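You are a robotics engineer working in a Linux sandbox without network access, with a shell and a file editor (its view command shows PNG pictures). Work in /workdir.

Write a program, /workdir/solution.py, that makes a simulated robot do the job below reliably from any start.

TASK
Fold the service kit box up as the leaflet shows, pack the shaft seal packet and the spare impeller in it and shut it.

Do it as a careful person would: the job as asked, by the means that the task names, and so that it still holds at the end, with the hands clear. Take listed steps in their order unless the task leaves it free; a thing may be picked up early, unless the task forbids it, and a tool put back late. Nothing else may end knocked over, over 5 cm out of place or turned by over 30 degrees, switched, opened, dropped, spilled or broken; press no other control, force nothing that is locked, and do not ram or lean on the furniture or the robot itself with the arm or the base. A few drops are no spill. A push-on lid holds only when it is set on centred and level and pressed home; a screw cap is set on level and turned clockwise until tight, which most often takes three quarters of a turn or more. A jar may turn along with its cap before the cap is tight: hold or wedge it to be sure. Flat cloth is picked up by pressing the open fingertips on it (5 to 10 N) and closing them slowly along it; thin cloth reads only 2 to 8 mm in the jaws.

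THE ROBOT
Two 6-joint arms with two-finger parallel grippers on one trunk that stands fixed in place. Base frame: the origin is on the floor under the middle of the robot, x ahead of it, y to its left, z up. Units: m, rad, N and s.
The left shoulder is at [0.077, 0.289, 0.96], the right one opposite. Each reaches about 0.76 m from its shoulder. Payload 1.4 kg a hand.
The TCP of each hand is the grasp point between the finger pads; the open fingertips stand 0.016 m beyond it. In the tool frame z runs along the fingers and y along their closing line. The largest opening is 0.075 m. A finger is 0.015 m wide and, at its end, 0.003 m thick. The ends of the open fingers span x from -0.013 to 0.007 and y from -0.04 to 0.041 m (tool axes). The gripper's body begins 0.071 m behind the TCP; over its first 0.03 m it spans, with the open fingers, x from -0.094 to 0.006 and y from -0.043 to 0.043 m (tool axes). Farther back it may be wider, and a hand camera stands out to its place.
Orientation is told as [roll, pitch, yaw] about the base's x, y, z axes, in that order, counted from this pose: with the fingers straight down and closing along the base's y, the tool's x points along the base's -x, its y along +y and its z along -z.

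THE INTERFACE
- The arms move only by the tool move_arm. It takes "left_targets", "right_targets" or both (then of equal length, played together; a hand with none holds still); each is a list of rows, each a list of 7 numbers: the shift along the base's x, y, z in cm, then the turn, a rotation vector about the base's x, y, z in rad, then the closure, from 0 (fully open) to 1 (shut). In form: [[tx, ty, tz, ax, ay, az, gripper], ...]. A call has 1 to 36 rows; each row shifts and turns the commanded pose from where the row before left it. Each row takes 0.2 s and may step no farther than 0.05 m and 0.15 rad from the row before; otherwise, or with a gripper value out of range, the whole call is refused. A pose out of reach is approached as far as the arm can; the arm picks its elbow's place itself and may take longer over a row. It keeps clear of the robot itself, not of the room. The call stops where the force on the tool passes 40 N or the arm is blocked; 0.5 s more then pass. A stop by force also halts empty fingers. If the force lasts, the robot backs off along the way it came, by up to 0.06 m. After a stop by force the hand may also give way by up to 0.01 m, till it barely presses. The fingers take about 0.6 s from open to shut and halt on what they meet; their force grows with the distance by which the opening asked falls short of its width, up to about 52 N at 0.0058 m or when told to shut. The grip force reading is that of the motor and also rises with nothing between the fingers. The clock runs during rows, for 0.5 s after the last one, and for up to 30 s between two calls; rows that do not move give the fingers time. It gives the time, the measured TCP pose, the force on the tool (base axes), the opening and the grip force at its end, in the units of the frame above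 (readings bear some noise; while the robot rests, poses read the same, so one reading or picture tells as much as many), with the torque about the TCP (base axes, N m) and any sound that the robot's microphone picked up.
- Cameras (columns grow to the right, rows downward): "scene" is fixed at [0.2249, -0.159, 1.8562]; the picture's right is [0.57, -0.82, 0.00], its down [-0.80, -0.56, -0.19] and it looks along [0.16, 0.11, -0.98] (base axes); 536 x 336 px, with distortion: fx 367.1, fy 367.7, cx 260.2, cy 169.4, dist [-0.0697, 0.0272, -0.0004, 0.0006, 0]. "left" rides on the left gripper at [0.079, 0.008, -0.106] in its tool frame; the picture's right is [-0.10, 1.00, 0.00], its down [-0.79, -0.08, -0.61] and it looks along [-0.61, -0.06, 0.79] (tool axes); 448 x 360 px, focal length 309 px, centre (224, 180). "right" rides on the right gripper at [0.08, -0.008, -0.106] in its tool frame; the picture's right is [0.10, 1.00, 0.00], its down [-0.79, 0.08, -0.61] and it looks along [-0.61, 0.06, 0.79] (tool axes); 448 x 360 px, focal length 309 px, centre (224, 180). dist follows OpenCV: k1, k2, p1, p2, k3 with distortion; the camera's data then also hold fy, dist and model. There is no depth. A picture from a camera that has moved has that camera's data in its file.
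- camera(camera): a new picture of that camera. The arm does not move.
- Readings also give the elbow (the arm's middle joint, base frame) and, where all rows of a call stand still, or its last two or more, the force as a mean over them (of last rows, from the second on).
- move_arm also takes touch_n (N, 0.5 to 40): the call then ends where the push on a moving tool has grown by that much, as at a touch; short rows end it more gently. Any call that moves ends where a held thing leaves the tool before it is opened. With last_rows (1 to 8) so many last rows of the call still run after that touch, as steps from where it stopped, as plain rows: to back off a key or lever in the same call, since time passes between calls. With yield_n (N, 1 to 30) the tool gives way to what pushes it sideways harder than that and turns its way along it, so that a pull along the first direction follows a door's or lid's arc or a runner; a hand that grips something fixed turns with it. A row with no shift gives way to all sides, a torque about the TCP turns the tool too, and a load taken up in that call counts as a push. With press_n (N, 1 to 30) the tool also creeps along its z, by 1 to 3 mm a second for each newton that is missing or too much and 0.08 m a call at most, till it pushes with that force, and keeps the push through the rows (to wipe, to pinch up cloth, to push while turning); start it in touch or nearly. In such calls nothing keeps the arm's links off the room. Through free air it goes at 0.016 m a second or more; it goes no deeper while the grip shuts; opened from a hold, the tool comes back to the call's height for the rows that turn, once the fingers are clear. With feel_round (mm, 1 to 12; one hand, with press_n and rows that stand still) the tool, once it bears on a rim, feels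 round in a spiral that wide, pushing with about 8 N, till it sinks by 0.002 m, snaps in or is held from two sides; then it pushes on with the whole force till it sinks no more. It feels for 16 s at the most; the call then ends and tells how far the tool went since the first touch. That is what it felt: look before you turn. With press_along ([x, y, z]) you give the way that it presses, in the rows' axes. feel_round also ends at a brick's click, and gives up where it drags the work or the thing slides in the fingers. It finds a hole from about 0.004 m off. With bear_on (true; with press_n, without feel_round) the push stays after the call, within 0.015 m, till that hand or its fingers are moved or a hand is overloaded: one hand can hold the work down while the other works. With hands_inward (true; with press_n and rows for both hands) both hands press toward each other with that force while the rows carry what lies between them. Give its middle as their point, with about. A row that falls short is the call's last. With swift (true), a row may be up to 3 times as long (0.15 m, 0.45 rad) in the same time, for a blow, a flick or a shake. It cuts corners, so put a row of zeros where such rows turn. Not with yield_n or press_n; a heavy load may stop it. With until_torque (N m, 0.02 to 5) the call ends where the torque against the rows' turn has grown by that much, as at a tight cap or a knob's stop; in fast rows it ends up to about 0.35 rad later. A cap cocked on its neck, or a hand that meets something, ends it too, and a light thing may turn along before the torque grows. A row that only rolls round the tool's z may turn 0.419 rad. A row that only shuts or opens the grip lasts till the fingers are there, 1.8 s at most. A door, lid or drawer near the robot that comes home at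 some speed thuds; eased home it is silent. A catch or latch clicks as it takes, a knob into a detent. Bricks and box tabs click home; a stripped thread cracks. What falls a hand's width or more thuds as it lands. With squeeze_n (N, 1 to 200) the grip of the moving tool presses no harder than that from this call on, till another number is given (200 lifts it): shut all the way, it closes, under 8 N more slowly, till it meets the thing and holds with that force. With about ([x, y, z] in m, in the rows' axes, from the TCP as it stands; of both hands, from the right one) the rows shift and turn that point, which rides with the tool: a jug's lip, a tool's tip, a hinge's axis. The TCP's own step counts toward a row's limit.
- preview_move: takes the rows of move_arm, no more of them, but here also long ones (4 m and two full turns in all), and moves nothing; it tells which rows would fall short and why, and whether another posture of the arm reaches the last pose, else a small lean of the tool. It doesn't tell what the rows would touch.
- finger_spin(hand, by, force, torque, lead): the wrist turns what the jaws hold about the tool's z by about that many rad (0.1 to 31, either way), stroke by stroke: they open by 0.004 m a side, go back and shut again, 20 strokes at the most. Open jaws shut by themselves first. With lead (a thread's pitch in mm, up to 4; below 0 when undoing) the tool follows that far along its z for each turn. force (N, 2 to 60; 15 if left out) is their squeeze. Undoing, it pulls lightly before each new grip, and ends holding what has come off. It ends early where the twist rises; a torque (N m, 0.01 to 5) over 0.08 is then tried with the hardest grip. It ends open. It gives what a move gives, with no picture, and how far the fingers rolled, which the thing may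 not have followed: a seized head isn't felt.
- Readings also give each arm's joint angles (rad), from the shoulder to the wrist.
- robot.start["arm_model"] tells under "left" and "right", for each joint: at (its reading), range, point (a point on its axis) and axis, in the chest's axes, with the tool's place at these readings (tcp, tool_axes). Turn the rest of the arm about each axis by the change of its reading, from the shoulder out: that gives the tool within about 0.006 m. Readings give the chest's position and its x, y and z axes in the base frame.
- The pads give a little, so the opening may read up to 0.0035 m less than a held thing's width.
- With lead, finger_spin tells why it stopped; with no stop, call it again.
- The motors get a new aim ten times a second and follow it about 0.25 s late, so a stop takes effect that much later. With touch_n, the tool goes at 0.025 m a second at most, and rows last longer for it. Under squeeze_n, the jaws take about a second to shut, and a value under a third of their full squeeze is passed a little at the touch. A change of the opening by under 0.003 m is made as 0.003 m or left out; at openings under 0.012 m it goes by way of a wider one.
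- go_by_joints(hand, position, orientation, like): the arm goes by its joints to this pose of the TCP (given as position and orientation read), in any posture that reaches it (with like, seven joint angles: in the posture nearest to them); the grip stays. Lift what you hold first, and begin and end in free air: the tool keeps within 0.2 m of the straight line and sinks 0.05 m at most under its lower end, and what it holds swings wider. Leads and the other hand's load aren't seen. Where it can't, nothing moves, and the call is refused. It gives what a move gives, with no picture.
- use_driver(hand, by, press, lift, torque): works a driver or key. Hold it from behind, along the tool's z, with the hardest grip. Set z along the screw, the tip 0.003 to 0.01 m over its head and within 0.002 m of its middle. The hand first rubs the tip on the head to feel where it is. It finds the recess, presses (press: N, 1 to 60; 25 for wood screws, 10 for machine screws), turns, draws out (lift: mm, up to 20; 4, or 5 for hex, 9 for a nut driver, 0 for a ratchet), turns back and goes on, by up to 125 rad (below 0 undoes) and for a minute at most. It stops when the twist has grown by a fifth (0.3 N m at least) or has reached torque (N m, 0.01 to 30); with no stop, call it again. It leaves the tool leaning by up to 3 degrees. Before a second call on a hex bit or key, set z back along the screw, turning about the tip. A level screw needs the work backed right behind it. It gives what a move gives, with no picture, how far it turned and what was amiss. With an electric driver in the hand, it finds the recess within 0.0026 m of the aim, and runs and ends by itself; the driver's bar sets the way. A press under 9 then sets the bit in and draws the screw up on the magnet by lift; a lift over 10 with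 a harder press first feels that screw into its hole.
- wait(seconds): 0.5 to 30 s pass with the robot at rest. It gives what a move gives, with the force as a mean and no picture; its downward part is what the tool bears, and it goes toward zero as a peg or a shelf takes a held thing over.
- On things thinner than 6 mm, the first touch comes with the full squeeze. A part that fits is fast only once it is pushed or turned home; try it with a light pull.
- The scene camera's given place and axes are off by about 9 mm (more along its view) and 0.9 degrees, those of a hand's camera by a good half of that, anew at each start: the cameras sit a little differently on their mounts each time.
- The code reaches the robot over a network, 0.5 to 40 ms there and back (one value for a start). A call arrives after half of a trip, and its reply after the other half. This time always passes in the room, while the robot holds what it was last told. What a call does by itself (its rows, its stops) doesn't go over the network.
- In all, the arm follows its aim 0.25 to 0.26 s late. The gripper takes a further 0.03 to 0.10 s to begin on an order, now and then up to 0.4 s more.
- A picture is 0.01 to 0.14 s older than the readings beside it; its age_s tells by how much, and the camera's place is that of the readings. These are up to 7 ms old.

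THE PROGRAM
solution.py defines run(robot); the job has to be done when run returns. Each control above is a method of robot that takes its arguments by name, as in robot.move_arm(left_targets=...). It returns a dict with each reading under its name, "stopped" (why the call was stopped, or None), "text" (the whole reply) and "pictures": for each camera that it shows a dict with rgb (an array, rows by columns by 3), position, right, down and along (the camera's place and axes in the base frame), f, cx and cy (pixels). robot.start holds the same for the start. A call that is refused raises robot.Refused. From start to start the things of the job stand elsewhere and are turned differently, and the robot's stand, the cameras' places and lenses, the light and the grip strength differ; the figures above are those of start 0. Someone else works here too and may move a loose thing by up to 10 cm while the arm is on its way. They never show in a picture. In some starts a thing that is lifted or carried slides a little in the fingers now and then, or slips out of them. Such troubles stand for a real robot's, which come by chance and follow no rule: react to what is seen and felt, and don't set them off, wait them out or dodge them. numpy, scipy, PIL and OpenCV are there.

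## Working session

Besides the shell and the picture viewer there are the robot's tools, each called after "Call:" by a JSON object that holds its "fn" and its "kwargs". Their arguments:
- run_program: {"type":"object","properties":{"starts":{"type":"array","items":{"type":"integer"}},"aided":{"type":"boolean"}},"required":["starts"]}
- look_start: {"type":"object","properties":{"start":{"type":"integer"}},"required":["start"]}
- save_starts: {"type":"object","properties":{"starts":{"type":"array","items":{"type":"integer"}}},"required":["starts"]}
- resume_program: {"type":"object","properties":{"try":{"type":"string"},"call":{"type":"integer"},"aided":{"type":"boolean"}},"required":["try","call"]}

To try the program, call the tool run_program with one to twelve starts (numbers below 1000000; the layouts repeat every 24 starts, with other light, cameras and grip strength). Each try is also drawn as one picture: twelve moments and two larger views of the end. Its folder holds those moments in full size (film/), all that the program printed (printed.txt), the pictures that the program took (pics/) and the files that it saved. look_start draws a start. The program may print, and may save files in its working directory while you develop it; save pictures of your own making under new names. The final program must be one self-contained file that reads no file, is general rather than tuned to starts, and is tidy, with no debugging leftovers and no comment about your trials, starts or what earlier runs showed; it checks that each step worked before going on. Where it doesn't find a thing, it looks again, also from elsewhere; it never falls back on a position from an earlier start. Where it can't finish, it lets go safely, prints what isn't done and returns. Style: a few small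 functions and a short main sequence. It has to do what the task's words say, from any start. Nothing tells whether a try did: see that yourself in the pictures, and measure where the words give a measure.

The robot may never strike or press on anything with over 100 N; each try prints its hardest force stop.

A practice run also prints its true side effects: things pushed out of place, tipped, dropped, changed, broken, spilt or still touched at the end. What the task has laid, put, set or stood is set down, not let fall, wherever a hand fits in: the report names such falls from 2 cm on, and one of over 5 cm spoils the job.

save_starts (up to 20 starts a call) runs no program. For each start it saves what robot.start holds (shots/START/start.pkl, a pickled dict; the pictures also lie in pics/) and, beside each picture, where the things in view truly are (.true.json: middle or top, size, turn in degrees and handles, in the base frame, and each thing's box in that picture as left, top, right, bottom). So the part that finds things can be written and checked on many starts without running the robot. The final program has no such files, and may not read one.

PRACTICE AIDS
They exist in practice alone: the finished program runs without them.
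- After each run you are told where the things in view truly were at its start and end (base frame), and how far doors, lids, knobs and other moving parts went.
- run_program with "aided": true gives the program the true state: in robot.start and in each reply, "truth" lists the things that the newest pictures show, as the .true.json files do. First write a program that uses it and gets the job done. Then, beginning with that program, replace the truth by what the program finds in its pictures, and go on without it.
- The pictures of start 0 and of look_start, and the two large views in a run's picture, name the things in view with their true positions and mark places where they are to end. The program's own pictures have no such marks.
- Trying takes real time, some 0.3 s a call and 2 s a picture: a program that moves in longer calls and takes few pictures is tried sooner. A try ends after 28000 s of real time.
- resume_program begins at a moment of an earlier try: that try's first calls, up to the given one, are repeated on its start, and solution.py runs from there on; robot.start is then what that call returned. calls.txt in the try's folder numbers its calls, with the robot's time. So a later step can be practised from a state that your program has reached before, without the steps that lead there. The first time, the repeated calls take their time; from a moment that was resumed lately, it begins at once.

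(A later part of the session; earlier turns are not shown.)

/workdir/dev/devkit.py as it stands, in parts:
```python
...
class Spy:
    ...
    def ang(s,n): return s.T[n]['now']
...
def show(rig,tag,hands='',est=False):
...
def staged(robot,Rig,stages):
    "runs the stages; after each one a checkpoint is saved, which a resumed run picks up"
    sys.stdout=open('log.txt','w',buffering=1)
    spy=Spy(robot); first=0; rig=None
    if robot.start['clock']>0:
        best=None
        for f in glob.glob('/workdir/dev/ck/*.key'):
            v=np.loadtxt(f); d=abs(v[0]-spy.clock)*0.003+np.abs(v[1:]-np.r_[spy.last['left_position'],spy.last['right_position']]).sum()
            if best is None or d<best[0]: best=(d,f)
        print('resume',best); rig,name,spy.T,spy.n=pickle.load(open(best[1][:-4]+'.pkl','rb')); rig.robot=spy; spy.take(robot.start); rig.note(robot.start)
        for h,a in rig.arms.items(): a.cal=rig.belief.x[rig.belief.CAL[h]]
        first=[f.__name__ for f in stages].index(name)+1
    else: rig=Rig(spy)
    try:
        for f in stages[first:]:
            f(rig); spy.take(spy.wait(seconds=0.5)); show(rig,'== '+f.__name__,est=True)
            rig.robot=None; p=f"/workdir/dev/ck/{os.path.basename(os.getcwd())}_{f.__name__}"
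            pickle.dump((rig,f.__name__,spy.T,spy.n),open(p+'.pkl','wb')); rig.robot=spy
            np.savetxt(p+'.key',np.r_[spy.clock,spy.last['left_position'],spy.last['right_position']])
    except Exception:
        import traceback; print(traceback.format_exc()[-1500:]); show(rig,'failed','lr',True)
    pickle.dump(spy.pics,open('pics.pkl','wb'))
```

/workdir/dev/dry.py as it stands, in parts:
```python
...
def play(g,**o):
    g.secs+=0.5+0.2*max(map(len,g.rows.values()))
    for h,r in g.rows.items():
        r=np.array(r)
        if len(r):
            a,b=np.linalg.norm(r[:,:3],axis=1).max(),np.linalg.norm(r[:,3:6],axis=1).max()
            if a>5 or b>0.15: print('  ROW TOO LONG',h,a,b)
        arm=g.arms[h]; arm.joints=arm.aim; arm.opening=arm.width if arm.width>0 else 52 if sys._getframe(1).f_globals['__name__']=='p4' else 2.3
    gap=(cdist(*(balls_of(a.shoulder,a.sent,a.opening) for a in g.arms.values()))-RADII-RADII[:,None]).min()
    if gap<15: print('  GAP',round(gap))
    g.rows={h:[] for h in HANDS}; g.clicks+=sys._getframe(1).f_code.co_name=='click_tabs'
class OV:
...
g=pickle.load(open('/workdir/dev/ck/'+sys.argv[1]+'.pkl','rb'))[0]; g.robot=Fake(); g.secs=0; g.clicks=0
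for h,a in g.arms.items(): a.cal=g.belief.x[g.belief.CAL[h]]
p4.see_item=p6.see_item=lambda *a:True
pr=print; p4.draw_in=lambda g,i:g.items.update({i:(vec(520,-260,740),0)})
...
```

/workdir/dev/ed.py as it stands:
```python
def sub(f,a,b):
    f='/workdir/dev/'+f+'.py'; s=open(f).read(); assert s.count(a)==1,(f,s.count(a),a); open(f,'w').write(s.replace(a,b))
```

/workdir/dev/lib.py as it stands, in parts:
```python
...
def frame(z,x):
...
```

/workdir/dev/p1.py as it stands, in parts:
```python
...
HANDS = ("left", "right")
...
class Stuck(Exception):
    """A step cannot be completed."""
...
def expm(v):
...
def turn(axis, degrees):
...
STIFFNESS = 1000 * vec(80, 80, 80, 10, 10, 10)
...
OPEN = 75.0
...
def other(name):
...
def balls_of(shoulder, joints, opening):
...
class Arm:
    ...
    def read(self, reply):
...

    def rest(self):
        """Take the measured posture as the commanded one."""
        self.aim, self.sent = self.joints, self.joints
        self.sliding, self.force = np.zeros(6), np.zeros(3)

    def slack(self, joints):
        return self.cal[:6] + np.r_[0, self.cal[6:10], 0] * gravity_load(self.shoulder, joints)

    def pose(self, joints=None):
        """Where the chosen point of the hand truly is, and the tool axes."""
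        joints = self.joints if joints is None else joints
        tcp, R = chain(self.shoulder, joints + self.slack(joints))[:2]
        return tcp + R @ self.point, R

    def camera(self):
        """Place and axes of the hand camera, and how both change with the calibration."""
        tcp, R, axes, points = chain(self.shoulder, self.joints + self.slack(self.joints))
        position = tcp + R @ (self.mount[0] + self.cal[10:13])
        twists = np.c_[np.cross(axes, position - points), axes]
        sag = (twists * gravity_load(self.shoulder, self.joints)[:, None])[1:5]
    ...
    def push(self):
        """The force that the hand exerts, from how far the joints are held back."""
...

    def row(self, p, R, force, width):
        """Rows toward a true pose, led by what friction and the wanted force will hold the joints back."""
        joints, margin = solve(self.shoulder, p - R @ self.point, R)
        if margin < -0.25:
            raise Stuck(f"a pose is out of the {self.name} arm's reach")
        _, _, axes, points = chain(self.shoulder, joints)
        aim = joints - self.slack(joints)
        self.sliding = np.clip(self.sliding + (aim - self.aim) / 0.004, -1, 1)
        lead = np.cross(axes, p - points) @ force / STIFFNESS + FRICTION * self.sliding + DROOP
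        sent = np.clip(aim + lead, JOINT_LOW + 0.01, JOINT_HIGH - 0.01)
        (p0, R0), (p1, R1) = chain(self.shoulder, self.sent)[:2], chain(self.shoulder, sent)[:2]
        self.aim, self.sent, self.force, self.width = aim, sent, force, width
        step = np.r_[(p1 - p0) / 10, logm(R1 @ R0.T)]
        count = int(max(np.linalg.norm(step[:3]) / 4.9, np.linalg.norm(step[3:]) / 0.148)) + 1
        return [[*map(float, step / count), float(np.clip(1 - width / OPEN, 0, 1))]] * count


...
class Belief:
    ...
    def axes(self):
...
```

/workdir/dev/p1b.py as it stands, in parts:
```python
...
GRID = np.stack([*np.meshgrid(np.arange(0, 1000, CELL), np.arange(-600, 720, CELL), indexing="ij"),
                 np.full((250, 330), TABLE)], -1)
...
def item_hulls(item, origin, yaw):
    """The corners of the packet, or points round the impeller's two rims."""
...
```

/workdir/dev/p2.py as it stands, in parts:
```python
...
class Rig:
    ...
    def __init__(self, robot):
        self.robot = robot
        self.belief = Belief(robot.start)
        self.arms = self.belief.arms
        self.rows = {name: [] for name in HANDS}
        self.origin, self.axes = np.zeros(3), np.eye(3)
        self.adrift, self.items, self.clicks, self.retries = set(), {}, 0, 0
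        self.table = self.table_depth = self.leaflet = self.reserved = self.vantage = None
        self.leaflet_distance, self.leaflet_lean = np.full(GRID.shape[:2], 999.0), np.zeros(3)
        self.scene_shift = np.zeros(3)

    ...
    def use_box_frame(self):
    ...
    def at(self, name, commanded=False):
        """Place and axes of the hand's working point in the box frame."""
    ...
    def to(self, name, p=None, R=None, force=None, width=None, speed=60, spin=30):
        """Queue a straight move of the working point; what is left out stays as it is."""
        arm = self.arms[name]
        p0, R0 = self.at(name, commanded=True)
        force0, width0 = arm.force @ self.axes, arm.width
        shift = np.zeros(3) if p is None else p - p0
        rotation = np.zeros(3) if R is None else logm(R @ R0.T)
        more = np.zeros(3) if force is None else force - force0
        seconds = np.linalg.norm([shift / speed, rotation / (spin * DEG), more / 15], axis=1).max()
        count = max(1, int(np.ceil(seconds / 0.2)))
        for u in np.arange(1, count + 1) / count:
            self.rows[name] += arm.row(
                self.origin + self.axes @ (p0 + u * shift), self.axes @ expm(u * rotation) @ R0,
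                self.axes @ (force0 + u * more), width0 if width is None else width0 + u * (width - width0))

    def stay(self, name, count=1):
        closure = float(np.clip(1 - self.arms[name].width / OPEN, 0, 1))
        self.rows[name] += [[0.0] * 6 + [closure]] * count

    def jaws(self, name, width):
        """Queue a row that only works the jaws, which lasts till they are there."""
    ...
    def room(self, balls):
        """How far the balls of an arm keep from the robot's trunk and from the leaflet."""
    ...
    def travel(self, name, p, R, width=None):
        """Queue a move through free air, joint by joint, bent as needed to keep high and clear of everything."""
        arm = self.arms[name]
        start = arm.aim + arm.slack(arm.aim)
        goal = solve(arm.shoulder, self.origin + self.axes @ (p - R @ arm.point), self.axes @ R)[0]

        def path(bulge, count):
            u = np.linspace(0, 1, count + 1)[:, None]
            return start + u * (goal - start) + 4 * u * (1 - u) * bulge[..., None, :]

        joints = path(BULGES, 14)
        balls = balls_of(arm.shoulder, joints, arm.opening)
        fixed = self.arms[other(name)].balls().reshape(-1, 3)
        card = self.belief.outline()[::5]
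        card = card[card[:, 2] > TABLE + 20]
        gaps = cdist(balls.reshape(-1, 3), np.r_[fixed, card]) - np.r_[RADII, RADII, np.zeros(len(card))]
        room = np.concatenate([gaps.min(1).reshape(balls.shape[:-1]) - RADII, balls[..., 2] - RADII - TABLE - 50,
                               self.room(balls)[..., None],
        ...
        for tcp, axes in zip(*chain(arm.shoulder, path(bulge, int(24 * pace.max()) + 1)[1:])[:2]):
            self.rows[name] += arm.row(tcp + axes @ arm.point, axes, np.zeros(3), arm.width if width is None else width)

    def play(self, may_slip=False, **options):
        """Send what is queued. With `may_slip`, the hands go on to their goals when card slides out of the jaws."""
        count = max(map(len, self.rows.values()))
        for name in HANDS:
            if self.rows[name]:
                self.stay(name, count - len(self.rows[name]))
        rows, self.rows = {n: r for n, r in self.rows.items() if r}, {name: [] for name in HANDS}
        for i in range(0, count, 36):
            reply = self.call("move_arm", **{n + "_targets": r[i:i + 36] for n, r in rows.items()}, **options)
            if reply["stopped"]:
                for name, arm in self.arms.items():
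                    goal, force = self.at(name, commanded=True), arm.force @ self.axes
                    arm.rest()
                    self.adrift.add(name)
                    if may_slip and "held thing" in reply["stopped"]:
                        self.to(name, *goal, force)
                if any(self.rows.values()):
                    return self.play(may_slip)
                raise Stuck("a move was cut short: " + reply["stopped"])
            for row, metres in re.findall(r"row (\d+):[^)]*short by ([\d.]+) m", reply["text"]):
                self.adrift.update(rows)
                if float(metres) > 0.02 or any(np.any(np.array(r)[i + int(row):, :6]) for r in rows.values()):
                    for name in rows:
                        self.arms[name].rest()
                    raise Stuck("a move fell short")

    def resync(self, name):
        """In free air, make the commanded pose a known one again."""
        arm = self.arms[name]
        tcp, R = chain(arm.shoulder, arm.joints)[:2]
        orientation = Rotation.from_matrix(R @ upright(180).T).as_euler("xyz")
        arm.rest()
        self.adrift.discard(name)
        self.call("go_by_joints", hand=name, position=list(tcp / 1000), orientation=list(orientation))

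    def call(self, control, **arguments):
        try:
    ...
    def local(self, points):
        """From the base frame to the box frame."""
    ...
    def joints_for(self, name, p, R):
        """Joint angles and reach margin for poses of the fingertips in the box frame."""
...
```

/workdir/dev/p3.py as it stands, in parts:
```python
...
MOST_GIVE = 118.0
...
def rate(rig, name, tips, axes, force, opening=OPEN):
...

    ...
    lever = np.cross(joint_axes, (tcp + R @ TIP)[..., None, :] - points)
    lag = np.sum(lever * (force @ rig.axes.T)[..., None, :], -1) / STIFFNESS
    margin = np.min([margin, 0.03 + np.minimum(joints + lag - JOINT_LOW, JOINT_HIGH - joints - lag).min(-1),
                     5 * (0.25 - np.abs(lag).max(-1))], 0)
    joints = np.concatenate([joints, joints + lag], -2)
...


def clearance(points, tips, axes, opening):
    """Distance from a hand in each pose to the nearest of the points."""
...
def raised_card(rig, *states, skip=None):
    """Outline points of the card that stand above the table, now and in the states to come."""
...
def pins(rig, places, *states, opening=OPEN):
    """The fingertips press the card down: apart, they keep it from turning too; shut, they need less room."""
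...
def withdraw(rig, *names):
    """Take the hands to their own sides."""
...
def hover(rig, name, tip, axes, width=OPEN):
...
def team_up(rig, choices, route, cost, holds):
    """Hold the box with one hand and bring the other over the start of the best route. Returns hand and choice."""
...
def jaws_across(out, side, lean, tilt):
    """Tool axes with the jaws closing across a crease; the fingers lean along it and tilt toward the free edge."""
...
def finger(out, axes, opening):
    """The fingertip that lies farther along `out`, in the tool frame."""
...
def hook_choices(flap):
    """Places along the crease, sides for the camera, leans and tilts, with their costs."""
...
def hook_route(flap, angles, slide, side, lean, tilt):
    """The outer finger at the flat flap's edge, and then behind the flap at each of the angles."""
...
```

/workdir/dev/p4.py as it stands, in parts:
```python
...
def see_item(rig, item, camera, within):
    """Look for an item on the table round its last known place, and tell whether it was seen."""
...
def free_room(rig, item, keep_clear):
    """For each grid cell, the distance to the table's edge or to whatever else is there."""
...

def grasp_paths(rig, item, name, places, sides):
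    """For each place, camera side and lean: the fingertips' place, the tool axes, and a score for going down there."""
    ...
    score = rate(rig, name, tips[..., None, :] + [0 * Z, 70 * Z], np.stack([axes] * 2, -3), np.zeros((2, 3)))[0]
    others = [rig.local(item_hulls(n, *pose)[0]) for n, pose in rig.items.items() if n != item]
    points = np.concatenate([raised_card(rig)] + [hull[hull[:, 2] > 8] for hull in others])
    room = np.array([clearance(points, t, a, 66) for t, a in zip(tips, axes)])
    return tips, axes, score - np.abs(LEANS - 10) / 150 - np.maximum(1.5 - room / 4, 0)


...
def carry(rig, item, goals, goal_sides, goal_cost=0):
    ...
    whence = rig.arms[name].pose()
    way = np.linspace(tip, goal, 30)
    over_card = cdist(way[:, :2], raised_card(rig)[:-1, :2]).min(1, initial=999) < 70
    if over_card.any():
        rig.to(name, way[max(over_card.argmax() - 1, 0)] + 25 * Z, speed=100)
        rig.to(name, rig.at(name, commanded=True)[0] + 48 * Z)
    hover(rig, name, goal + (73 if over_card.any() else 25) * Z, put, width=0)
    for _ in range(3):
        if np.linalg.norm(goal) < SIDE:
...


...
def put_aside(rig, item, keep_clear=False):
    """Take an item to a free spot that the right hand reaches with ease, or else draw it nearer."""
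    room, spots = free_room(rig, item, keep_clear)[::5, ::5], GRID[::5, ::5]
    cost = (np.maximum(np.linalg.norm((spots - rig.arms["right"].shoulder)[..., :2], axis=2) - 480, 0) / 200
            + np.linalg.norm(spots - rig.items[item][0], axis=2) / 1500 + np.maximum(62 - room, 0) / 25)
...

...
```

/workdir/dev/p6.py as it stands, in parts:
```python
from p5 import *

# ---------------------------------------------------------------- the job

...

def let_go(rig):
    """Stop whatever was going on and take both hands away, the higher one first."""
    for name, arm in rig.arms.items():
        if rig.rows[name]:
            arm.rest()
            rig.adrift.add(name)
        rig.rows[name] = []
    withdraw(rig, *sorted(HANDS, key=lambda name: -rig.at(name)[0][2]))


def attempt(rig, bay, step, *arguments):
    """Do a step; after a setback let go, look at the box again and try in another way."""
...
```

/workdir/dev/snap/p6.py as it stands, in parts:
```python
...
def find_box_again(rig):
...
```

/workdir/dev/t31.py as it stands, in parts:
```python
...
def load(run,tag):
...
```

```bash
cd /workdir; python3 dev/mos.py dev/out/a.png 2 1 runs/114_start15/film/07_852s.png runs/114_start15/film/08_998s.png; python3 - <<'E'
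import sys; sys.path.insert(0,'dev')
import os; os.chdir('dev')
from t31 import *
rig,pics=load('114_start15','wm')
rig.belief.x[:4]=[553,-46,741,30]; rig.use_box_frame()
for lean in (-6,0,6):
  for p in ([-127,197,0],[-122,194,12],[-52,198,22]):
    ax=jaws_across(-X,0,lean,-7 if p[0]<-100 else -28); pt=finger(-X,ax,OPEN if p[0]<-100 else 26)
    j,m=rig.joints_for('right',vec(*p)+ax@(TIP-pt),ax); b=balls_of(rig.arms['right'].shoulder,j,OPEN)
    print(lean,p,np.round(j,2).tolist(),round(m,2),rig.room(b).round(), 'cam',rig.local(b[6]),b[6],'cam-forearm',(np.linalg.norm(b[6]-b[8:],axis=1)-RADII[8:]-22).round())
E
```

```text
-6 [-127, 197, 0] [0.76, 0.91, 1.44, 0.65, -0.07, 1.81] 0.25 140.0 cam [-107.6  270.1  149.9] [324.7 134.1 890.9] cam-forearm [ 79.  97. 179. 276. 348.]
-6 [-122, 194, 12] [0.75, 0.9, 1.4, 0.7, -0.07, 1.8] 0.26 149.0 cam [-102.6  267.1  161.9] [330.6 134.  902.9] cam-forearm [ 79.  97. 177. 274. 348.]
-6 [-52, 198, 22] [0.77, 0.8, 1.67, 0.17, 0.01, 1.79] 0.27 140.0 cam [-109.3  271.1  157.4] [322.8 134.1 898.4] cam-forearm [ 81. 102. 194. 288. 357.]
0 [-127, 197, 0] [0.8, 0.92, 1.39, 0.72, 0.03, 1.85] 0.21 133.0 cam [-106.6  285.   141.5] [318.2 147.5 882.5] cam-forearm [ 77. 103. 186. 286. 357.]
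0 [-122, 194, 12] [0.79, 0.91, 1.35, 0.76, 0.03, 1.84] 0.22 140.0 cam [-101.6  282.   153.5] [324.  147.4 894.5] cam-forearm [ 78. 103. 184. 284. 356.]
0 [-52, 198, 22] [0.81, 0.8, 1.64, 0.23, 0.13, 1.83] 0.23 135.0 cam [-105.3  286.   149.9] [318.8 149.  890.9] cam-forearm [ 79. 108. 204. 301. 369.]
6 [-127, 197, 0] [0.84, 0.94, 1.33, 0.79, 0.14, 1.89] 0.17 126.0 cam [-105.4  298.9  131.7] [312.3 160.2 872.7] cam-forearm [ 76. 108. 192. 294. 365.]
6 [-122, 194, 12] [0.83, 0.93, 1.29, 0.83, 0.14, 1.88] 0.18 133.0 cam [-100.4  295.9  143.7] [318.1 160.1 884.7] cam-forearm [ 76. 108. 190. 292. 364.]
6 [-52, 198, 22] [0.86, 0.81, 1.6, 0.3, 0.25, 1.87] 0.19 130.0 cam [-100.6  299.9  141.2] [315.9 163.4 882.2] cam-forearm [ 78. 113. 212. 312. 380.]
```

View /workdir/dev/out/a.png

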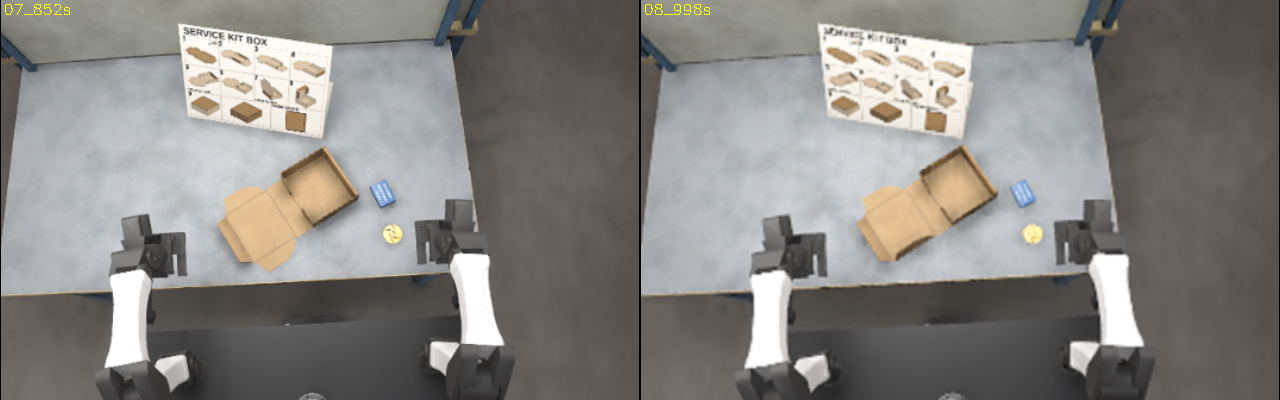

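```bash
cd /workdir/dev; python3 - <<'E'
from ed import sub
sub('p1','''    def rest(self):
        """Take the measured posture as the commanded one."""
        self.aim, self.sent = self.joints, self.joints
        self.sliding, self.force = np.zeros(6), np.zeros(3)
''','''    def rest(self):
        """Take the measured posture as the commanded one."""
        self.aim, self.sent = self.joints, self.joints
        self.sliding, self.force = np.zeros(6), np.zeros(3)
        self.rows, self.done = [], self.state()

    def state(self):
        return self.aim, self.sent, self.sliding, self.force, self.width

    def rewind(self, state):
        """Forget the queued rows and go on from an earlier command."""
        self.aim, self.sent, self.sliding, self.force, self.width = self.done = state
        self.rows = []

    def queue(self, step, count):
        """Add rows that share a step of the commanded pose, each with the command that it leads to."""
        closure = float(np.clip(1 - self.width / OPEN, 0, 1))
        self.rows += [([*map(float, step / count), closure], self.state()) for _ in range(count)]
''')
sub('p1','''        """Rows toward a true pose, led''','''        """Queue rows toward a true pose, led''')
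sub('p1','''    def row(self, p, R, force, width):''','''    def reach(self, p, R, force, width):''')
sub('p1','''        count = int(max(np.linalg.norm(step[:3]) / 4.9, np.linalg.norm(step[3:]) / 0.148)) + 1
        return [[*map(float, step / count), float(np.clip(1 - width / OPEN, 0, 1))]] * count
''','''        self.queue(step, int(max(np.linalg.norm(step[:3]) / 4.9, np.linalg.norm(step[3:]) / 0.148)) + 1)
''')
sub('p2','''        self.rows = {name: [] for name in HANDS}
        self.origin''','''        self.origin''')
sub('p2','''            self.rows[name] += arm.row(
                self.origin + self.axes @ (p0 + u * shift), self.axes @ expm(u * rotation) @ R0,
                self.axes @ (force0 + u * more), width0 if width is None else width0 + u * (width - width0))
''','''            arm.reach(self.origin + self.axes @ (p0 + u * shift), self.axes @ expm(u * rotation) @ R0,
                      self.axes @ (force0 + u * more), width0 if width is None else width0 + u * (width - width0))
''')
sub('p2','''        closure = float(np.clip(1 - self.arms[name].width / OPEN, 0, 1))
        self.rows[name] += [[0.0] * 6 + [closure]] * count
''','''        self.arms[name].queue(np.zeros(6), count)
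''')
sub('p2','''            self.rows[name] += arm.row(tcp + axes @ arm.point, axes, np.zeros(3), arm.width if width is None else width)''',
'''            arm.reach(tcp + axes @ arm.point, axes, np.zeros(3), arm.width if width is None else width)''')
s=open('p2.py').read()
a=s.index('    def play(self'); b=s.index('    def resync')
s=s[:a]+'''    def play(self, may_slip=False, **options):
        """Send what is queued. With `may_slip`, the hands go on to their goals when card slides out of the jaws."""
        moving = {name: arm for name, arm in self.arms.items() if arm.rows}
        count = max((len(arm.rows) for arm in moving.values()), default=0)
        for name, arm in moving.items():
            self.stay(name, count - len(arm.rows))
        for first in range(0, count, 36):
            parts = {name: arm.rows[first:first + 36] for name, arm in moving.items()}
            reply = self.call("move_arm", **{name + "_targets": [row for row, _ in part] for name, part in parts.items()}, **options)
            if reply["stopped"]:
                return self.after_stop(reply["stopped"], may_slip)
            for hand, row, metres in re.findall(r"(left|right) hand out of reach[^(]*\\(row (\\d+):[^)]*short by ([\\d.]+) m", reply["text"]):
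                self.adrift.add(hand)
                rest = [r[:6] for arm in moving.values() for r, _ in arm.rows[first + int(row):]]
                if float(metres) > 0.02 or np.any(rest):
                    for name, arm in moving.items():
                        arm.rewind(([arm.done] + [state for _, state in parts[name]])[int(row) - (name == hand)])
                    raise Stuck("a move fell short")
            for name, arm in moving.items():
                arm.done = parts[name][-1][1]
        for arm in moving.values():
            arm.rows = []

    def after_stop(self, why, may_slip):
        resumed = may_slip and "held thing" in why
        for name, arm in self.arms.items():
            goal, force = self.at(name, commanded=True), arm.force @ self.axes
            arm.rest()
            self.adrift.add(name)
            if resumed:
                self.to(name, *goal, force)
        if not resumed:
            raise Stuck("a move was cut short: " + why)
        self.play(may_slip)

'''+s[b:]
s=s.replace('''            for name, arm in self.arms.items():
                arm.rest()
                self.adrift.add(name)
            raise Stuck(f"a call was refused''','''            for name, arm in self.arms.items():
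                arm.rewind(arm.done)
                self.adrift.add(name)
            raise Stuck(f"a call was refused''')
open('p2.py','w').write(s)
s=open('p6.py').read()
a=s.index('def let_go'); b=s.index('def attempt')
s=s[:a]+'''def let_go(rig):
    """Stop whatever was going on and take both hands away, the higher one first unless the other is in its way."""
    for name, arm in rig.arms.items():
        arm.rewind(arm.done)
        rig.to(name, force=0 * Z)
    for name in 2 * sorted(HANDS, key=lambda name: -rig.at(name)[0][2]):
        with suppress(Stuck):
            withdraw(rig, name)


'''+s[b:]
s=s.replace('from p5 import *\n','from p5 import *\nfrom contextlib import suppress\n')
open('p6.py','w').write(s)
sub('p3','''    lag = np.sum(lever * (force @ rig.axes.T)[..., None, :], -1) / STIFFNESS
''','''    lag = np.sum(lever * (force @ rig.axes.T)[..., None, :], -1) / STIFFNESS
    lag /= np.maximum(np.linalg.norm(np.sum(lever * lag[..., None], -2), axis=-1, keepdims=True) / MOST_GIVE, 1)
''')
sub('p4','''    way = np.linspace(tip, goal, 30)
    over_card = cdist(way[:, :2], raised_card(rig)[:-1, :2]).min(1, initial=999) < 70
    if over_card.any():
        rig.to(name, way[max(over_card.argmax() - 1, 0)] + 25 * Z, speed=100)
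        rig.to(name, rig.at(name, commanded=True)[0] + 48 * Z)
    hover(rig, name, goal + (73 if over_card.any() else 25) * Z, put, width=0)
''','''    way, things = np.linspace(tip, goal, 30), obstacles(rig, item)
    heights = np.clip(22 + np.max(things[:, 2] * (cdist(way[:, :2], things[:, :2]) < 85), 1), 25, 73)
    rise = max(np.argmax(heights > 25) - 1, 0)
    rig.to(name, way[rise] + 25 * Z, speed=100)
    rig.to(name, way[rise] + heights.max() * Z)
    hover(rig, name, goal + heights.max() * Z, put, width=0)
''')
sub('p4','''    others = [rig.local(item_hulls(n, *pose)[0]) for n, pose in rig.items.items() if n != item]
    points = np.concatenate([raised_card(rig)] + [hull[hull[:, 2] > 8] for hull in others])
    room = np.array([clearance(points, t, a, 66) for t, a in zip(tips, axes)])''','''    things = obstacles(rig, item)
    room = np.array([clearance(things, t, a, 66) for t, a in zip(tips, axes)])''')
sub('p4','''def grasp_paths(''','''def obstacles(rig, item):
    """Points of the raised card and of the other item's top, in the box frame."""
    others = [rig.local(item_hulls(n, *pose)[0]) for n, pose in rig.items.items() if n != item]
    return np.concatenate([raised_card(rig)] + [hull[hull[:, 2] > 8] for hull in others])


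def grasp_paths(''')
sub('p4','''    room, spots = free_room(rig, item, keep_clear)[::5, ::5], GRID[::5, ::5]
''','''    for neighbour in set(rig.items) - {item}:
        see_item(rig, neighbour, "scene", 200)
    room, spots = free_room(rig, item, keep_clear)[::5, ::5], GRID[::5, ::5]
''')
s=open('dry.py').read()
s=s.replace("g.secs+=0.5+0.2*max(map(len,g.rows.values()))","g.secs+=0.5+0.2*max(len(a.rows) for a in g.arms.values())")
s=s.replace("for h,r in g.rows.items():\n        r=np.array(r)","for h,a in g.arms.items():\n        r=np.array([x for x,_ in a.rows]); a.rewind(a.state())")
s=s.replace("g.rows={h:[] for h in HANDS}; ","")
s=s.replace("a.cal=g.belief.x[g.belief.CAL[h]]","a.cal=g.belief.x[g.belief.CAL[h]]; a.rewind(a.state())")
open('dry.py','w').write(s)
s=open('devkit.py').read()
s=s.replace("a.cal=rig.belief.x[rig.belief.CAL[h]]","a.cal=rig.belief.x[rig.belief.CAL[h]]; a.rewind(a.state())")
open('devkit.py','w').write(s)
E
grep -n "\.rows\|\.row(" p[1-6].py p1b.py; cd ..; cp solution.py dev/sol_probe.py; cp dev/sol_full.py solution.py; python3 dev/dry.py 114_start18_surv room sm sp | tail -22;  python3 dev/dry.py 114_start8_flap wm wp back pk pi shut | tail -32; grep -h "out of reach" runs/11[45]*/log.txt | cut -c1-230 | awk 'NR%12==1' | head -5
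```

```text
p1.py:278:        self.rows, self.done = [], self.state()
p1.py:286:        self.rows = []
p1.py:291:        self.rows += [([*map(float, step / count), closure], self.state()) for _ in range(count)]
p2.py:100:        moving = {name: arm for name, arm in self.arms.items() if arm.rows}
p2.py:101:        count = max((len(arm.rows) for arm in moving.values()), default=0)
p2.py:103:            self.stay(name, count - len(arm.rows))
p2.py:105:            parts = {name: arm.rows[first:first + 36] for name, arm in moving.items()}
p2.py:111:                rest = [r[:6] for arm in moving.values() for r, _ in arm.rows[first + int(row):]]
p2.py:119:            arm.rows = []
carry packet right -5.23 [ 196.  -168.8    4.2] [ 6.6 -2.5 -7.1] [  39.9 -563.1    4.2] [-6.1  3.5 -7.1]
carry impeller right 0.91 [  48.5 -465.1    1.6] [ 2.5 -0.7 -9.7] [  46.6 -498.3    1.6] [-8.4  4.8 -2.6]
carry impeller right 0.91 [  48.5 -465.1    1.6] [ 2.5 -0.7 -9.7] [  46.6 -498.3    1.6] [-8.4  4.8 -2.6]
== room 0.6 19
bring sides [303.  235.5  28.5] [423.6  87.7  66.1]
drag 2.8188423816815993 [  60.  160.    3.  -60. -160.    3.] 200.52927370948441
bring sides [363.6 161.2  47.5] [423.6  87.7  66.1]
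drag 2.759599842817176 [  60.  160.    3. -112.  -50.    3.] 79.10571076489501
right [ 1.2  0.9 23. ] (0, 0, 0, -28) hold [40. 20.  3.] [  0.   0. -10.] [-8.7  5.   0. ]
  GAP 3
== sm 3.1 121
left [ 1.2  0.7 17.7] (0, 180, 6, -28) hold [-20.   40.    6.5] [ 5.9 -0.  -8.1] [-8.1  0.  -5.9]
== sp 1.0 81
  GAP 11
  GAP 8
  GAP 8
  GAP 6
  GAP 9
== wm 1.9 97
left [ 1.2  0.7 27.3] (0, 180, 0, -28) hold [-10. 215.   3.] [ 3.7  0.  -9.3] [ -0. -10.  -0.]
  GAP 10
== wp 0.9 82
bring back [510.1  18.5  36. ] [420.3  40.   10. ]
slide left 1.44 [-86.5  48.   26.5] [-60.   70.3   0. ] -26
left [  0.9   0.1 134.2] (0, 180, -6) hold [-86.5  -9.6  26.5] [ 0.   6.4 -7.7] [-0.  -7.7 -6.4]
left 0.95 (0, 180, 0, -27)
peer left 0.95 [165.   0.]
== back 1.0 89
carry packet right -0.79 [ 143.5 -225.6    3. ] [ 1.7  4.7 -8.7] [35.  3.  6.] [-8.7  0.  -5. ]
carry packet right 0.28 [ 143.8 -224.8    3.4] [ 2.   5.4 -8.2] [  78.7 -155.3    3.4] [-8.2  0.  -5.7]
carry packet right 0.28 [ 143.8 -224.8    3.4] [ 2.   5.4 -8.2] [  78.7 -155.3    3.4] [-8.2  0.  -5.7]
carry packet right 1.1 [  80.6 -155.3    1.6] [ 2.6 -0.  -9.7] [32.9  3.   4.6] [-9.7  0.  -2.6]
carry packet right 1.1 [  80.6 -155.3    1.6] [ 2.6 -0.  -9.7] [32.9  3.   4.6] [-9.7  0.  -2.6]
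peer right 0.76 [210  24]
== pk 0.7 43
carry impeller right -0.57 [ 224.2 -337.8    3.9] [ 6.4 -0.  -7.7] [-35.1   3.    6.9] [-7.7  0.  -6.4]
carry impeller right 0.15 [ 224.2 -337.8    3.9] [ 6.4 -0.  -7.7] [  79.7 -155.3    3.9] [-7.7  0.  -6.4]
carry impeller right 1.13 [  47.2 -312.8    1. ] [ 1.7 -0.  -9.8] [-39.8   3.    4. ] [-9.8  0.  -1.7]
carry impeller right 1.13 [  47.2 -312.8    1. ] [ 1.7 -0.  -9.8] [-39.8   3.    4. ] [-9.8  0.  -1.7]
peer right 0.89 [150   0]
== pi 0.7 22
left 0.94 (0, 180, 0)
right 0.97 (0, 0, 0)
peer right 0.96 [195.   0.]
== shut 0.7 85
   ! 417 ['right hand out of reach, approached as far as the arm can: row 9 (row 9: the arm would meet the other arm; short by 0.017 m and 0.0 rad)']
   ! 443 ['left hand out of reach, approached as far as the arm can: row 2 (row 2: the arm would meet the other arm; short by 0.022 m and 0.017 rad)']
   ! 186 ["right hand out of reach, approached as far as the arm can: row 11 (row 11: the arm would meet the robot's body; short by 0.004 m and 0.017 rad)"]
   ! 258 ['right hand out of reach, approached as far as the arm can: row 2 (row 2: the arm would meet the other arm; short by 0.027 m and 0.017 rad)']
   ! 121 ["right hand out of reach, approached as far as the arm can: row 9 (row 9: the arm would meet the robot's body; short by 0.004 m and 0.0 rad)"]
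```

```bash
cd /workdir; grep "== flap" runs/114_start4/log.txt | cut -c1-60; cat > solution.py <<'E'
import sys; sys.path.insert(0,'/workdir/dev')
from p6 import *
from devkit import *
def dbg(g,tag,h=''):
    if tag.startswith(('SETB','hold')): show(g,tag,h[:1])
Rig.debug=dbg
def probe(rig,name,flap,choice,panel,tilt=-7,lean=0,twist=0,down=4,keep=2,press=8.3,angles=np.r_[0:21:1.5,21:40:3],stops=(),bend=1.0,roll=0):
    holder,out=other(name),flap.out
    slide,side,l0,_=choice
    st,=hook_route(flap,(),slide,side,l0+lean,-7); edge=st.place
    axes=turn(Z,twist)@jaws_across(out,side,l0+lean,tilt)
    rig.arms[name].point=st.point
    held=rig.arms[holder].force@rig.axes
    rig.to(name,edge+9*out+16*Z,axes,speed=100); rig.stay(name)
    rig.to(name,edge+9*out,speed=25); rig.to(name,force=-down*Z)
    rig.to(name,edge,force=-down*Z-min(press,6)*out,speed=15)
    rig.to(holder,force=held+2*out); rig.stay(name,2); rig.play()
    at=rig.at(name)[0]; crease=at*[1,1,0]+edge[2]*Z-flap.length*out; o=[at]
    rig.to(name,force=-keep*Z-press*out); rig.to(holder,force=held+(press-4.5)*out)
    for a in angles:
        T=turn(np.cross(out,Z),a)
        rig.to(name,crease+flap.length*T@out,turn(np.cross(out,Z),roll*a)@axes,force=T@(bend*flap.bend*min(0.08+a/16.5,1)*Z-press*out))
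        if a in stops:
            rig.play(); o.append(f"{a}: {rig.robot.ang(panel):.1f} {rig.at(name)[0][::2]} P{rig.push(name)[::2]}")
            if rig.at(name)[0]@out<at@out-25: break
    rig.play()
    up=rig.at(name)[0]; ang=rig.robot.ang(panel)
    rig.to(name,force=0*Z); rig.to(holder,force=held); rig.to(name,crease+(flap.length+12)*out+30*Z); rig.play()
    print('   ',*o,'end',ang,up,'rest',rig.robot.ang(panel))
    return ang>20
S=(3,6,9,10.5,12,13.5,15,16.5,18,21,27)
V=[dict(stops=S),{},dict(stops=S,press=6),dict(twist=-8,press=7.5),dict(angles=np.r_[0:40:6]),dict(lean=-10,press=7.5),dict(roll=-0.3),dict(angles=np.r_[0:21:.5,21:40:3]),dict(press=9.2)]
def exp(g):
    panel='wing-'; flap=FLAPS[panel]
    choices,cost=hook_choices(flap)
    team=lambda:team_up(g,choices,lambda *c:hook_route(flap,(60,100,152),*c),cost,pins(g,LID_PLACES,{panel:138}))
    name,choice=team()
    for k,v in enumerate(V):
        print('V',k,str(v)[:60])
        try:
            if probe(g,name,flap,choice,panel,**v): break
        except Stuck as e:
            print('stuck',str(e)[:60]); let_go(g); find_box_again(g); name,choice=team()
    let_go(g)
def flap(g): pass
def go(g): attempt(g,'wing-',exp)
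def run(robot): staged(robot,Rig,[flap,go])
E
```

```text
349 == flap box[404  40 742] 23 t0 be+=84 s+=89 be-=88 fl=47
```

Call:
{"fn": "resume_program", "kwargs": {"try": "114_start4", "call": 349, "aided": true}}

```text
start 4: the program ran to its end; ended at 823 s after 37 calls; force stops 0; side effects: none; picture: runs/116_start4/film.png
truly, at the start (base frame, m): service kit box middle [0.439, 0.086, 0.741], turned 70.0 degrees; shaft seal packet middle [0.528, -0.173, 0.749], turned 122.0 degrees; service kit box inside top [0.437, 0.086, 0.743], turned 70.0 degrees; spare impeller middle [0.729, -0.173, 0.748], turned -75.0 degrees; service kit box back wall middle [0.342, 0.121, 0.741], turned to -0.0 degrees (shut 90.0, open 0.0); service kit box right back ear middle [0.381, 0.227, 0.741], turned to 0.0 degrees (shut 90.0, open 0.0); service kit box right lid wing middle [0.281, 0.252, 0.741], turned to 0.0 degrees (shut 90.0, open 0.0); service kit box lid middle [0.25, 0.154, 0.741], turned to -0.0 degrees (shut 90.0, open 0.0); service kit box right side middle [0.477, 0.192, 0.741], turned to -0.0 degrees (shut 90.0, open 0.0); service kit box left back ear middle [0.304, 0.014, 0.741], turned to 0.0 degrees (shut 90.0, open 0.0); service kit box left lid wing middle [0.212, 0.059, 0.741], turned to 0.0 degrees (shut 90.0, open 0.0); service kit box lid flap middle [0.162, 0.186, 0.741], turned to -0.0 degrees (shut 90.0, open 0.0); service kit box left side middle [0.4, -0.021, 0.741], turned to -0.0 degrees (shut 90.0, open 0.0); service kit box front wall middle [0.536, 0.05, 0.741], turned to -0.0 degrees (shut 90.0, open 0.0); service kit box right front ear middle [0.574, 0.157, 0.741], turned to -0.0 degrees (shut 90.0, open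 0.0); service kit box wall top middle [0.564, 0.04, 0.741], turned to -0.0 degrees (shut 90.0, open 0.0)
truly, at the end (base frame, m): service kit box middle [0.488, -0.005, 0.742], turned 37.0 degrees; shaft seal packet middle [0.563, -0.196, 0.749], turned -171.0 degrees; service kit box inside top [0.487, -0.004, 0.743], turned 37.0 degrees; spare impeller middle [0.729, -0.173, 0.748], turned -75.0 degrees; service kit box lid flap middle [0.314, 0.227, 0.755], turned to 36.7 degrees (shut 90.0, open 0.0); service kit box left front ear middle [0.486, -0.099, 0.768], turned to 89.6 degrees (shut 90.0, open 0.0); service kit box left side middle [0.418, -0.057, 0.768], turned to 89.1 degrees (shut 90.0, open 0.0); service kit box right lid wing middle [0.447, 0.22, 0.742], turned to 0.3 degrees (shut 90.0, open 0.0); service kit box lid middle [0.367, 0.156, 0.741], turned to 0.0 degrees (shut 90.0, open 0.0); service kit box wall top middle [0.532, -0.064, 0.795], turned to 87.8 degrees (shut 90.0, open 0.0); service kit box left lid wing middle [0.283, 0.097, 0.744], turned to 6.7 degrees (shut 90.0, open 0.0); service kit box front wall middle [0.534, -0.067, 0.768], turned to 89.5 degrees (shut 90.0, open 0.0); service kit box left back ear middle [0.397, 0.02, 0.768], turned to 87.9 degrees (shut 90.0, open 0.0); leaflet middle [0.651, 0.378, 0.873], turned -28.0 degrees; service kit box back wall middle [0.426, 0.077, 0.742], turned to -0.0 degrees (shut 90.0, open 0.0); service kit box right back ear middle [0.488, 0.09, 0.768], turned to 83.5 degrees (shut 90.0, open 0.0)
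truly, parts that move: service kit box back wall turns from 90 (shut) to 0 (open) degrees: -0 at the start, -1 to 0.8 on the way, -0 at the end; service kit box right back ear turns from 90 (shut) to 0 (open) degrees: 0 at the start, -69.4 to 141.8 on the way, 83.5 at the end; service kit box right lid wing turns from 90 (shut) to 0 (open) degrees: 0 at the start, 0 to 0.4 on the way, 0.3 at the end; service kit box lid turns from 90 (shut) to 0 (open) degrees: -0 at the start, -0.3 to 2.9 on the way, 0 at the end; service kit box right side turns from 90 (shut) to 0 (open) degrees: -0 at the start, -0 to 158.3 on the way, 89.1 at the end; service kit box left back ear turns from 90 (shut) to 0 (open) degrees: 0 at the start, -60.9 to 148.1 on the way, 87.9 at the end; service kit box left lid wing turns from 90 (shut) to 0 (open) degrees: 0 at the start, 0 to 24.3 on the way, 6.7 at the end; service kit box lid flap turns from 90 (shut) to 0 (open) degrees: -0 at the start, -0 to 82.6 on the way, 36.7 at the end
```

```bash
cd /workdir; cat $(ls -td runs/*/ | head -1)log.txt | cut -c1-600
```

```text
resume (np.float64(0.0008999999999999009), '/workdir/dev/ck/114_start4_flap.key')
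bring wing- [405.8  49.7  25.7] [487.4   2.7  37.7]
see packet scene [ 563.6 -198.8] 8 0.98
see impeller scene [ 730.4 -177.6] 0 0.97
slide left 1.47 [-86.5  48.   26.5] [ 53.2 -77.7   0. ] 12
look left 0.79
356 hold l:-86,49,24 P-0,0,-0 w2.3 g25 box[408  46 742] 26 t0 be+=84 s+=89 be-=88 fl=47 s-=89 fr=90 fe+=90 tp=88 fe-=90 in=91
look 0.89
right [ 1.1  0.9 31.1] (0, 0, -6, -28) hold [ 60.  235.    4.2] [-1.8  1.  -9.8] [-8.5  4.9  2.1]
look left 0.73
364 hold l:62,234,3 P-0,-0,-18 w74.8 g0 box[488  -6 742] 37 t0 fl=34
look right 0.91
V 0 {'stops': (3, 6, 9, 10.5, 12, 13.5, 15, 16.5, 18, 21, 27)}
   ! 370 ['stopped in row 2 (right hand): the arm was blocked (hand on something outside); the commanded pose is now the measured one']
stuck a move was cut short: stopped in row 2 (right hand): the arm
again [487.4  -4.1 740. ] 37.20414839807512 0.92
right [ 1.1  0.9 31. ] (0, 0, -6, -28) hold [ 60.  235.    4.2] [-1.8  1.  -9.8] [-8.5  4.9  2.1]
look left 0.62
378 hold l:62,234,2 P-0,-0,-18 w74.8 g0 w-=1 fl=36
look right 0.9
V 1 {}
    [-124.4  211.5    0.6] end 24.3 [-119.1  210.4   20.2] rest 6.6
386 == go box[488  -5 742] 37 t0 be+=84 s+=89 be-=88 w-=7 fl=37 s-=89 fr=90 fe+=90 tp=88 fe-=90 in=91 | est[482.7  -2.  741.8  37.2] s-=85 s+=90 fe-=90 fe+=90 be-=90 be+=85 fr=87 tp=90 in=90 fl=49
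```

```bash
cd /workdir; python3 - <<'E'
import re
s=open('solution.py').read()
s=re.sub(r"V=\[.*\]\n","V=[{},{},dict(stops=(12,15,18,21,27),press=7.3),dict(angles=np.r_[0:40:6]),dict(twist=-8,press=7.5),dict(lean=-10,press=7.5),dict(roll=-0.3),dict(angles=np.r_[0:21:.5,21:40:3]),dict(press=9.2)]\n",s)
open('solution.py','w').write(s)
E
```

```text
(no output)
```

Call:
{"fn": "resume_program", "kwargs": {"try": "114_start4", "call": 349, "aided": true}}

```text
start 4: the program ran to its end; ended at 914 s after 65 calls; force stops 0; side effects: none; picture: runs/117_start4/film.png
truly, at the start (base frame, m): service kit box middle [0.439, 0.086, 0.741], turned 70.0 degrees; shaft seal packet middle [0.528, -0.173, 0.749], turned 122.0 degrees; service kit box inside top [0.437, 0.086, 0.743], turned 70.0 degrees; spare impeller middle [0.729, -0.173, 0.748], turned -75.0 degrees; service kit box back wall middle [0.342, 0.121, 0.741], turned to -0.0 degrees (shut 90.0, open 0.0); service kit box right back ear middle [0.381, 0.227, 0.741], turned to 0.0 degrees (shut 90.0, open 0.0); service kit box right lid wing middle [0.281, 0.252, 0.741], turned to 0.0 degrees (shut 90.0, open 0.0); service kit box lid middle [0.25, 0.154, 0.741], turned to -0.0 degrees (shut 90.0, open 0.0); service kit box right side middle [0.477, 0.192, 0.741], turned to -0.0 degrees (shut 90.0, open 0.0); service kit box left back ear middle [0.304, 0.014, 0.741], turned to 0.0 degrees (shut 90.0, open 0.0); service kit box left lid wing middle [0.212, 0.059, 0.741], turned to 0.0 degrees (shut 90.0, open 0.0); service kit box lid flap middle [0.162, 0.186, 0.741], turned to -0.0 degrees (shut 90.0, open 0.0); service kit box left side middle [0.4, -0.021, 0.741], turned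 to -0.0 degrees (shut 90.0, open 0.0); service kit box front wall middle [0.536, 0.05, 0.741], turned to -0.0 degrees (shut 90.0, open 0.0); service kit box right front ear middle [0.574, 0.157, 0.741], turned to -0.0 degrees (shut 90.0, open 0.0); service kit box wall top middle [0.564, 0.04, 0.741], turned to -0.0 degrees (shut 90.0, open 0.0)
truly, at the end (base frame, m): service kit box middle [0.487, -0.003, 0.741], turned 38.0 degrees; shaft seal packet middle [0.563, -0.196, 0.749], turned -171.0 degrees; service kit box inside top [0.486, -0.002, 0.743], turned 38.0 degrees; spare impeller middle [0.729, -0.173, 0.748], turned -75.0 degrees; service kit box lid flap middle [0.31, 0.227, 0.755], turned to 36.7 degrees (shut 90.0, open 0.0); service kit box right lid wing middle [0.443, 0.221, 0.742], turned to 0.3 degrees (shut 90.0, open 0.0); service kit box left front ear middle [0.486, -0.096, 0.768], turned to 89.6 degrees (shut 90.0, open 0.0); service kit box left side middle [0.418, -0.056, 0.768], turned to 89.1 degrees (shut 90.0, open 0.0); service kit box lid middle [0.364, 0.157, 0.741], turned to -0.0 degrees (shut 90.0, open 0.0); service kit box wall top middle [0.531, -0.061, 0.795], turned to 87.7 degrees (shut 90.0, open 0.0); service kit box left lid wing middle [0.281, 0.097, 0.742], turned to 2.5 degrees (shut 90.0, open 0.0); service kit box front wall middle [0.533, -0.064, 0.768], turned to 89.5 degrees (shut 90.0, open 0.0); service kit box left back ear middle [0.396, 0.021, 0.768], turned to 87.8 degrees (shut 90.0, open 0.0); leaflet middle [0.651, 0.378, 0.873], turned -28.0 degrees; service kit box back wall middle [0.424, 0.079, 0.742], turned to 0.0 degrees (shut 90.0, open 0.0); service kit box right back ear middle [0.486,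 0.093, 0.768], turned to 83.5 degrees (shut 90.0, open 0.0)
truly, parts that move: service kit box back wall turns from 90 (shut) to 0 (open) degrees: -0 at the start, -0.3 to -0 on the way, 0 at the end; service kit box right back ear turns from 90 (shut) to 0 (open) degrees: 0 at the start, 0 to 84 on the way, 83.5 at the end; service kit box right lid wing turns from 90 (shut) to 0 (open) degrees: 0 at the start, 0 to 0.3 on the way, 0.3 at the end; service kit box lid turns from 90 (shut) to 0 (open) degrees: -0 at the start, -0 to 0.1 on the way, -0 at the end; service kit box right side turns from 90 (shut) to 0 (open) degrees: -0 at the start, -0 to 89.1 on the way, 89.1 at the end; service kit box left back ear turns from 90 (shut) to 0 (open) degrees: 0 at the start, 0 to 88.1 on the way, 87.8 at the end; service kit box left lid wing turns from 90 (shut) to 0 (open) degrees: 0 at the start, -0.1 to 2.5 on the way, 2.5 at the end; service kit box lid flap turns from 90 (shut) to 0 (open) degrees: -0 at the start, -0 to 46.7 on the way, 36.7 at the end
```

```bash
cd /workdir; cat $(ls -td runs/*/ | head -1)log.txt | cut -c1-600 | grep -v '^look\|^see\|^resume\|^bring'
```

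```text
slide left 1.47 [-86.5  48.   26.5] [ 53.2 -77.7   0. ] 12
356 hold l:-86,48,24 P-0,0,-1 w2.3 g25 box[408  46 742] 26 t0 be+=84 s+=89 be-=88 fl=47 s-=89 fr=90 fe+=90 tp=88 fe-=90 in=91
right [ 1.1  0.9 31.1] (0, 0, -6, -28) hold [ 60.  235.    4.2] [-1.8  1.  -9.8] [-8.5  4.9  2.1]
364 hold l:62,234,3 P-0,-0,-18 w74.8 g0 box[487  -6 742] 37 t0 fl=35
V 0 {}
    [-124.2  213.3    0.8] end 0.0 [-44.6 214.4  45.9] rest 0.0
V 1 {}
    [-124.2  210.6    0.3] end -0.0 [-48.8 209.4  38.1] rest -0.0
V 2 {'stops': (12, 15, 18, 21, 27), 'press': 7.3}
   ! 374 ['stopped in row 10 (right hand): the arm was blocked (hand on something outside); the commanded pose is now the measured one']
stuck a move was cut short: stopped in row 10 (right hand): the ar
again [486.   -4.3 740. ] 37.14182149806113 0.92
right [ 1.1  0.9 31.1] (0, 0, -6, -28) hold [ 60.  235.    4.2] [-1.8  1.  -9.8] [-8.5  4.9  2.1]
382 hold l:62,235,3 P-0,-0,-18 w75.1 g0 fl=27
V 3 {'angles': array([ 0,  6, 12, 18, 24, 30, 36])}
    [-124.   213.1    0.3] end -0.0 [-50.3 212.2  43.4] rest -0.0
V 4 {'twist': -8, 'press': 7.5}
    [-124.7  209.5    0.3] end 0.1 [-45.7 210.9  52.5] rest 0.1
V 5 {'lean': -10, 'press': 7.5}
    [-124.4  212.2    1. ] end -0.0 [-52.8 209.1  44.9] rest -0.0
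V 6 {'roll': -0.3}
    [-124.1  210.     0.3] end 0.0 [-46.5 209.4  56.6] rest 0.0
V 7 {'angles': array([ 0. ,  0.5,  1. ,  1.5,  2. ,  2.5,  3. , 
   ! 398 ['stopped in row 36 (right hand): the arm was blocked (hand on something outside); the commanded pose is now the measured one']
stuck a move was cut short: stopped in row 36 (right hand): the ar
again [484.7  -3.4 740. ] 37.219155911156655 0.92
right [ 1.1  0.9 31.2] (0, 0, -6, -28) hold [ 60.  235.    4.2] [-1.8  1.  -9.8] [-8.5  4.9  2.1]
406 hold l:62,234,3 P-0,0,-18 w74.8 g0 box[486  -3 742] 37 t0 fl=37
V 8 {'press': 9.2}
    [-124.4  211.8    0.1] end 2.5 [-40.9 209.9  50.2] rest 2.5
414 == go box[487  -3 741] 38 t0 be+=84 s+=89 be-=88 w-=2 fl=37 s-=89 fr=90 fe+=90 tp=88 fe-=90 in=92 | est[479.5   0.4 741.6  37.8] s-=87 s+=90 fe-=90 fe+=90 be-=90 be+=85 fr=86 tp=90 in=90 fl=42
```

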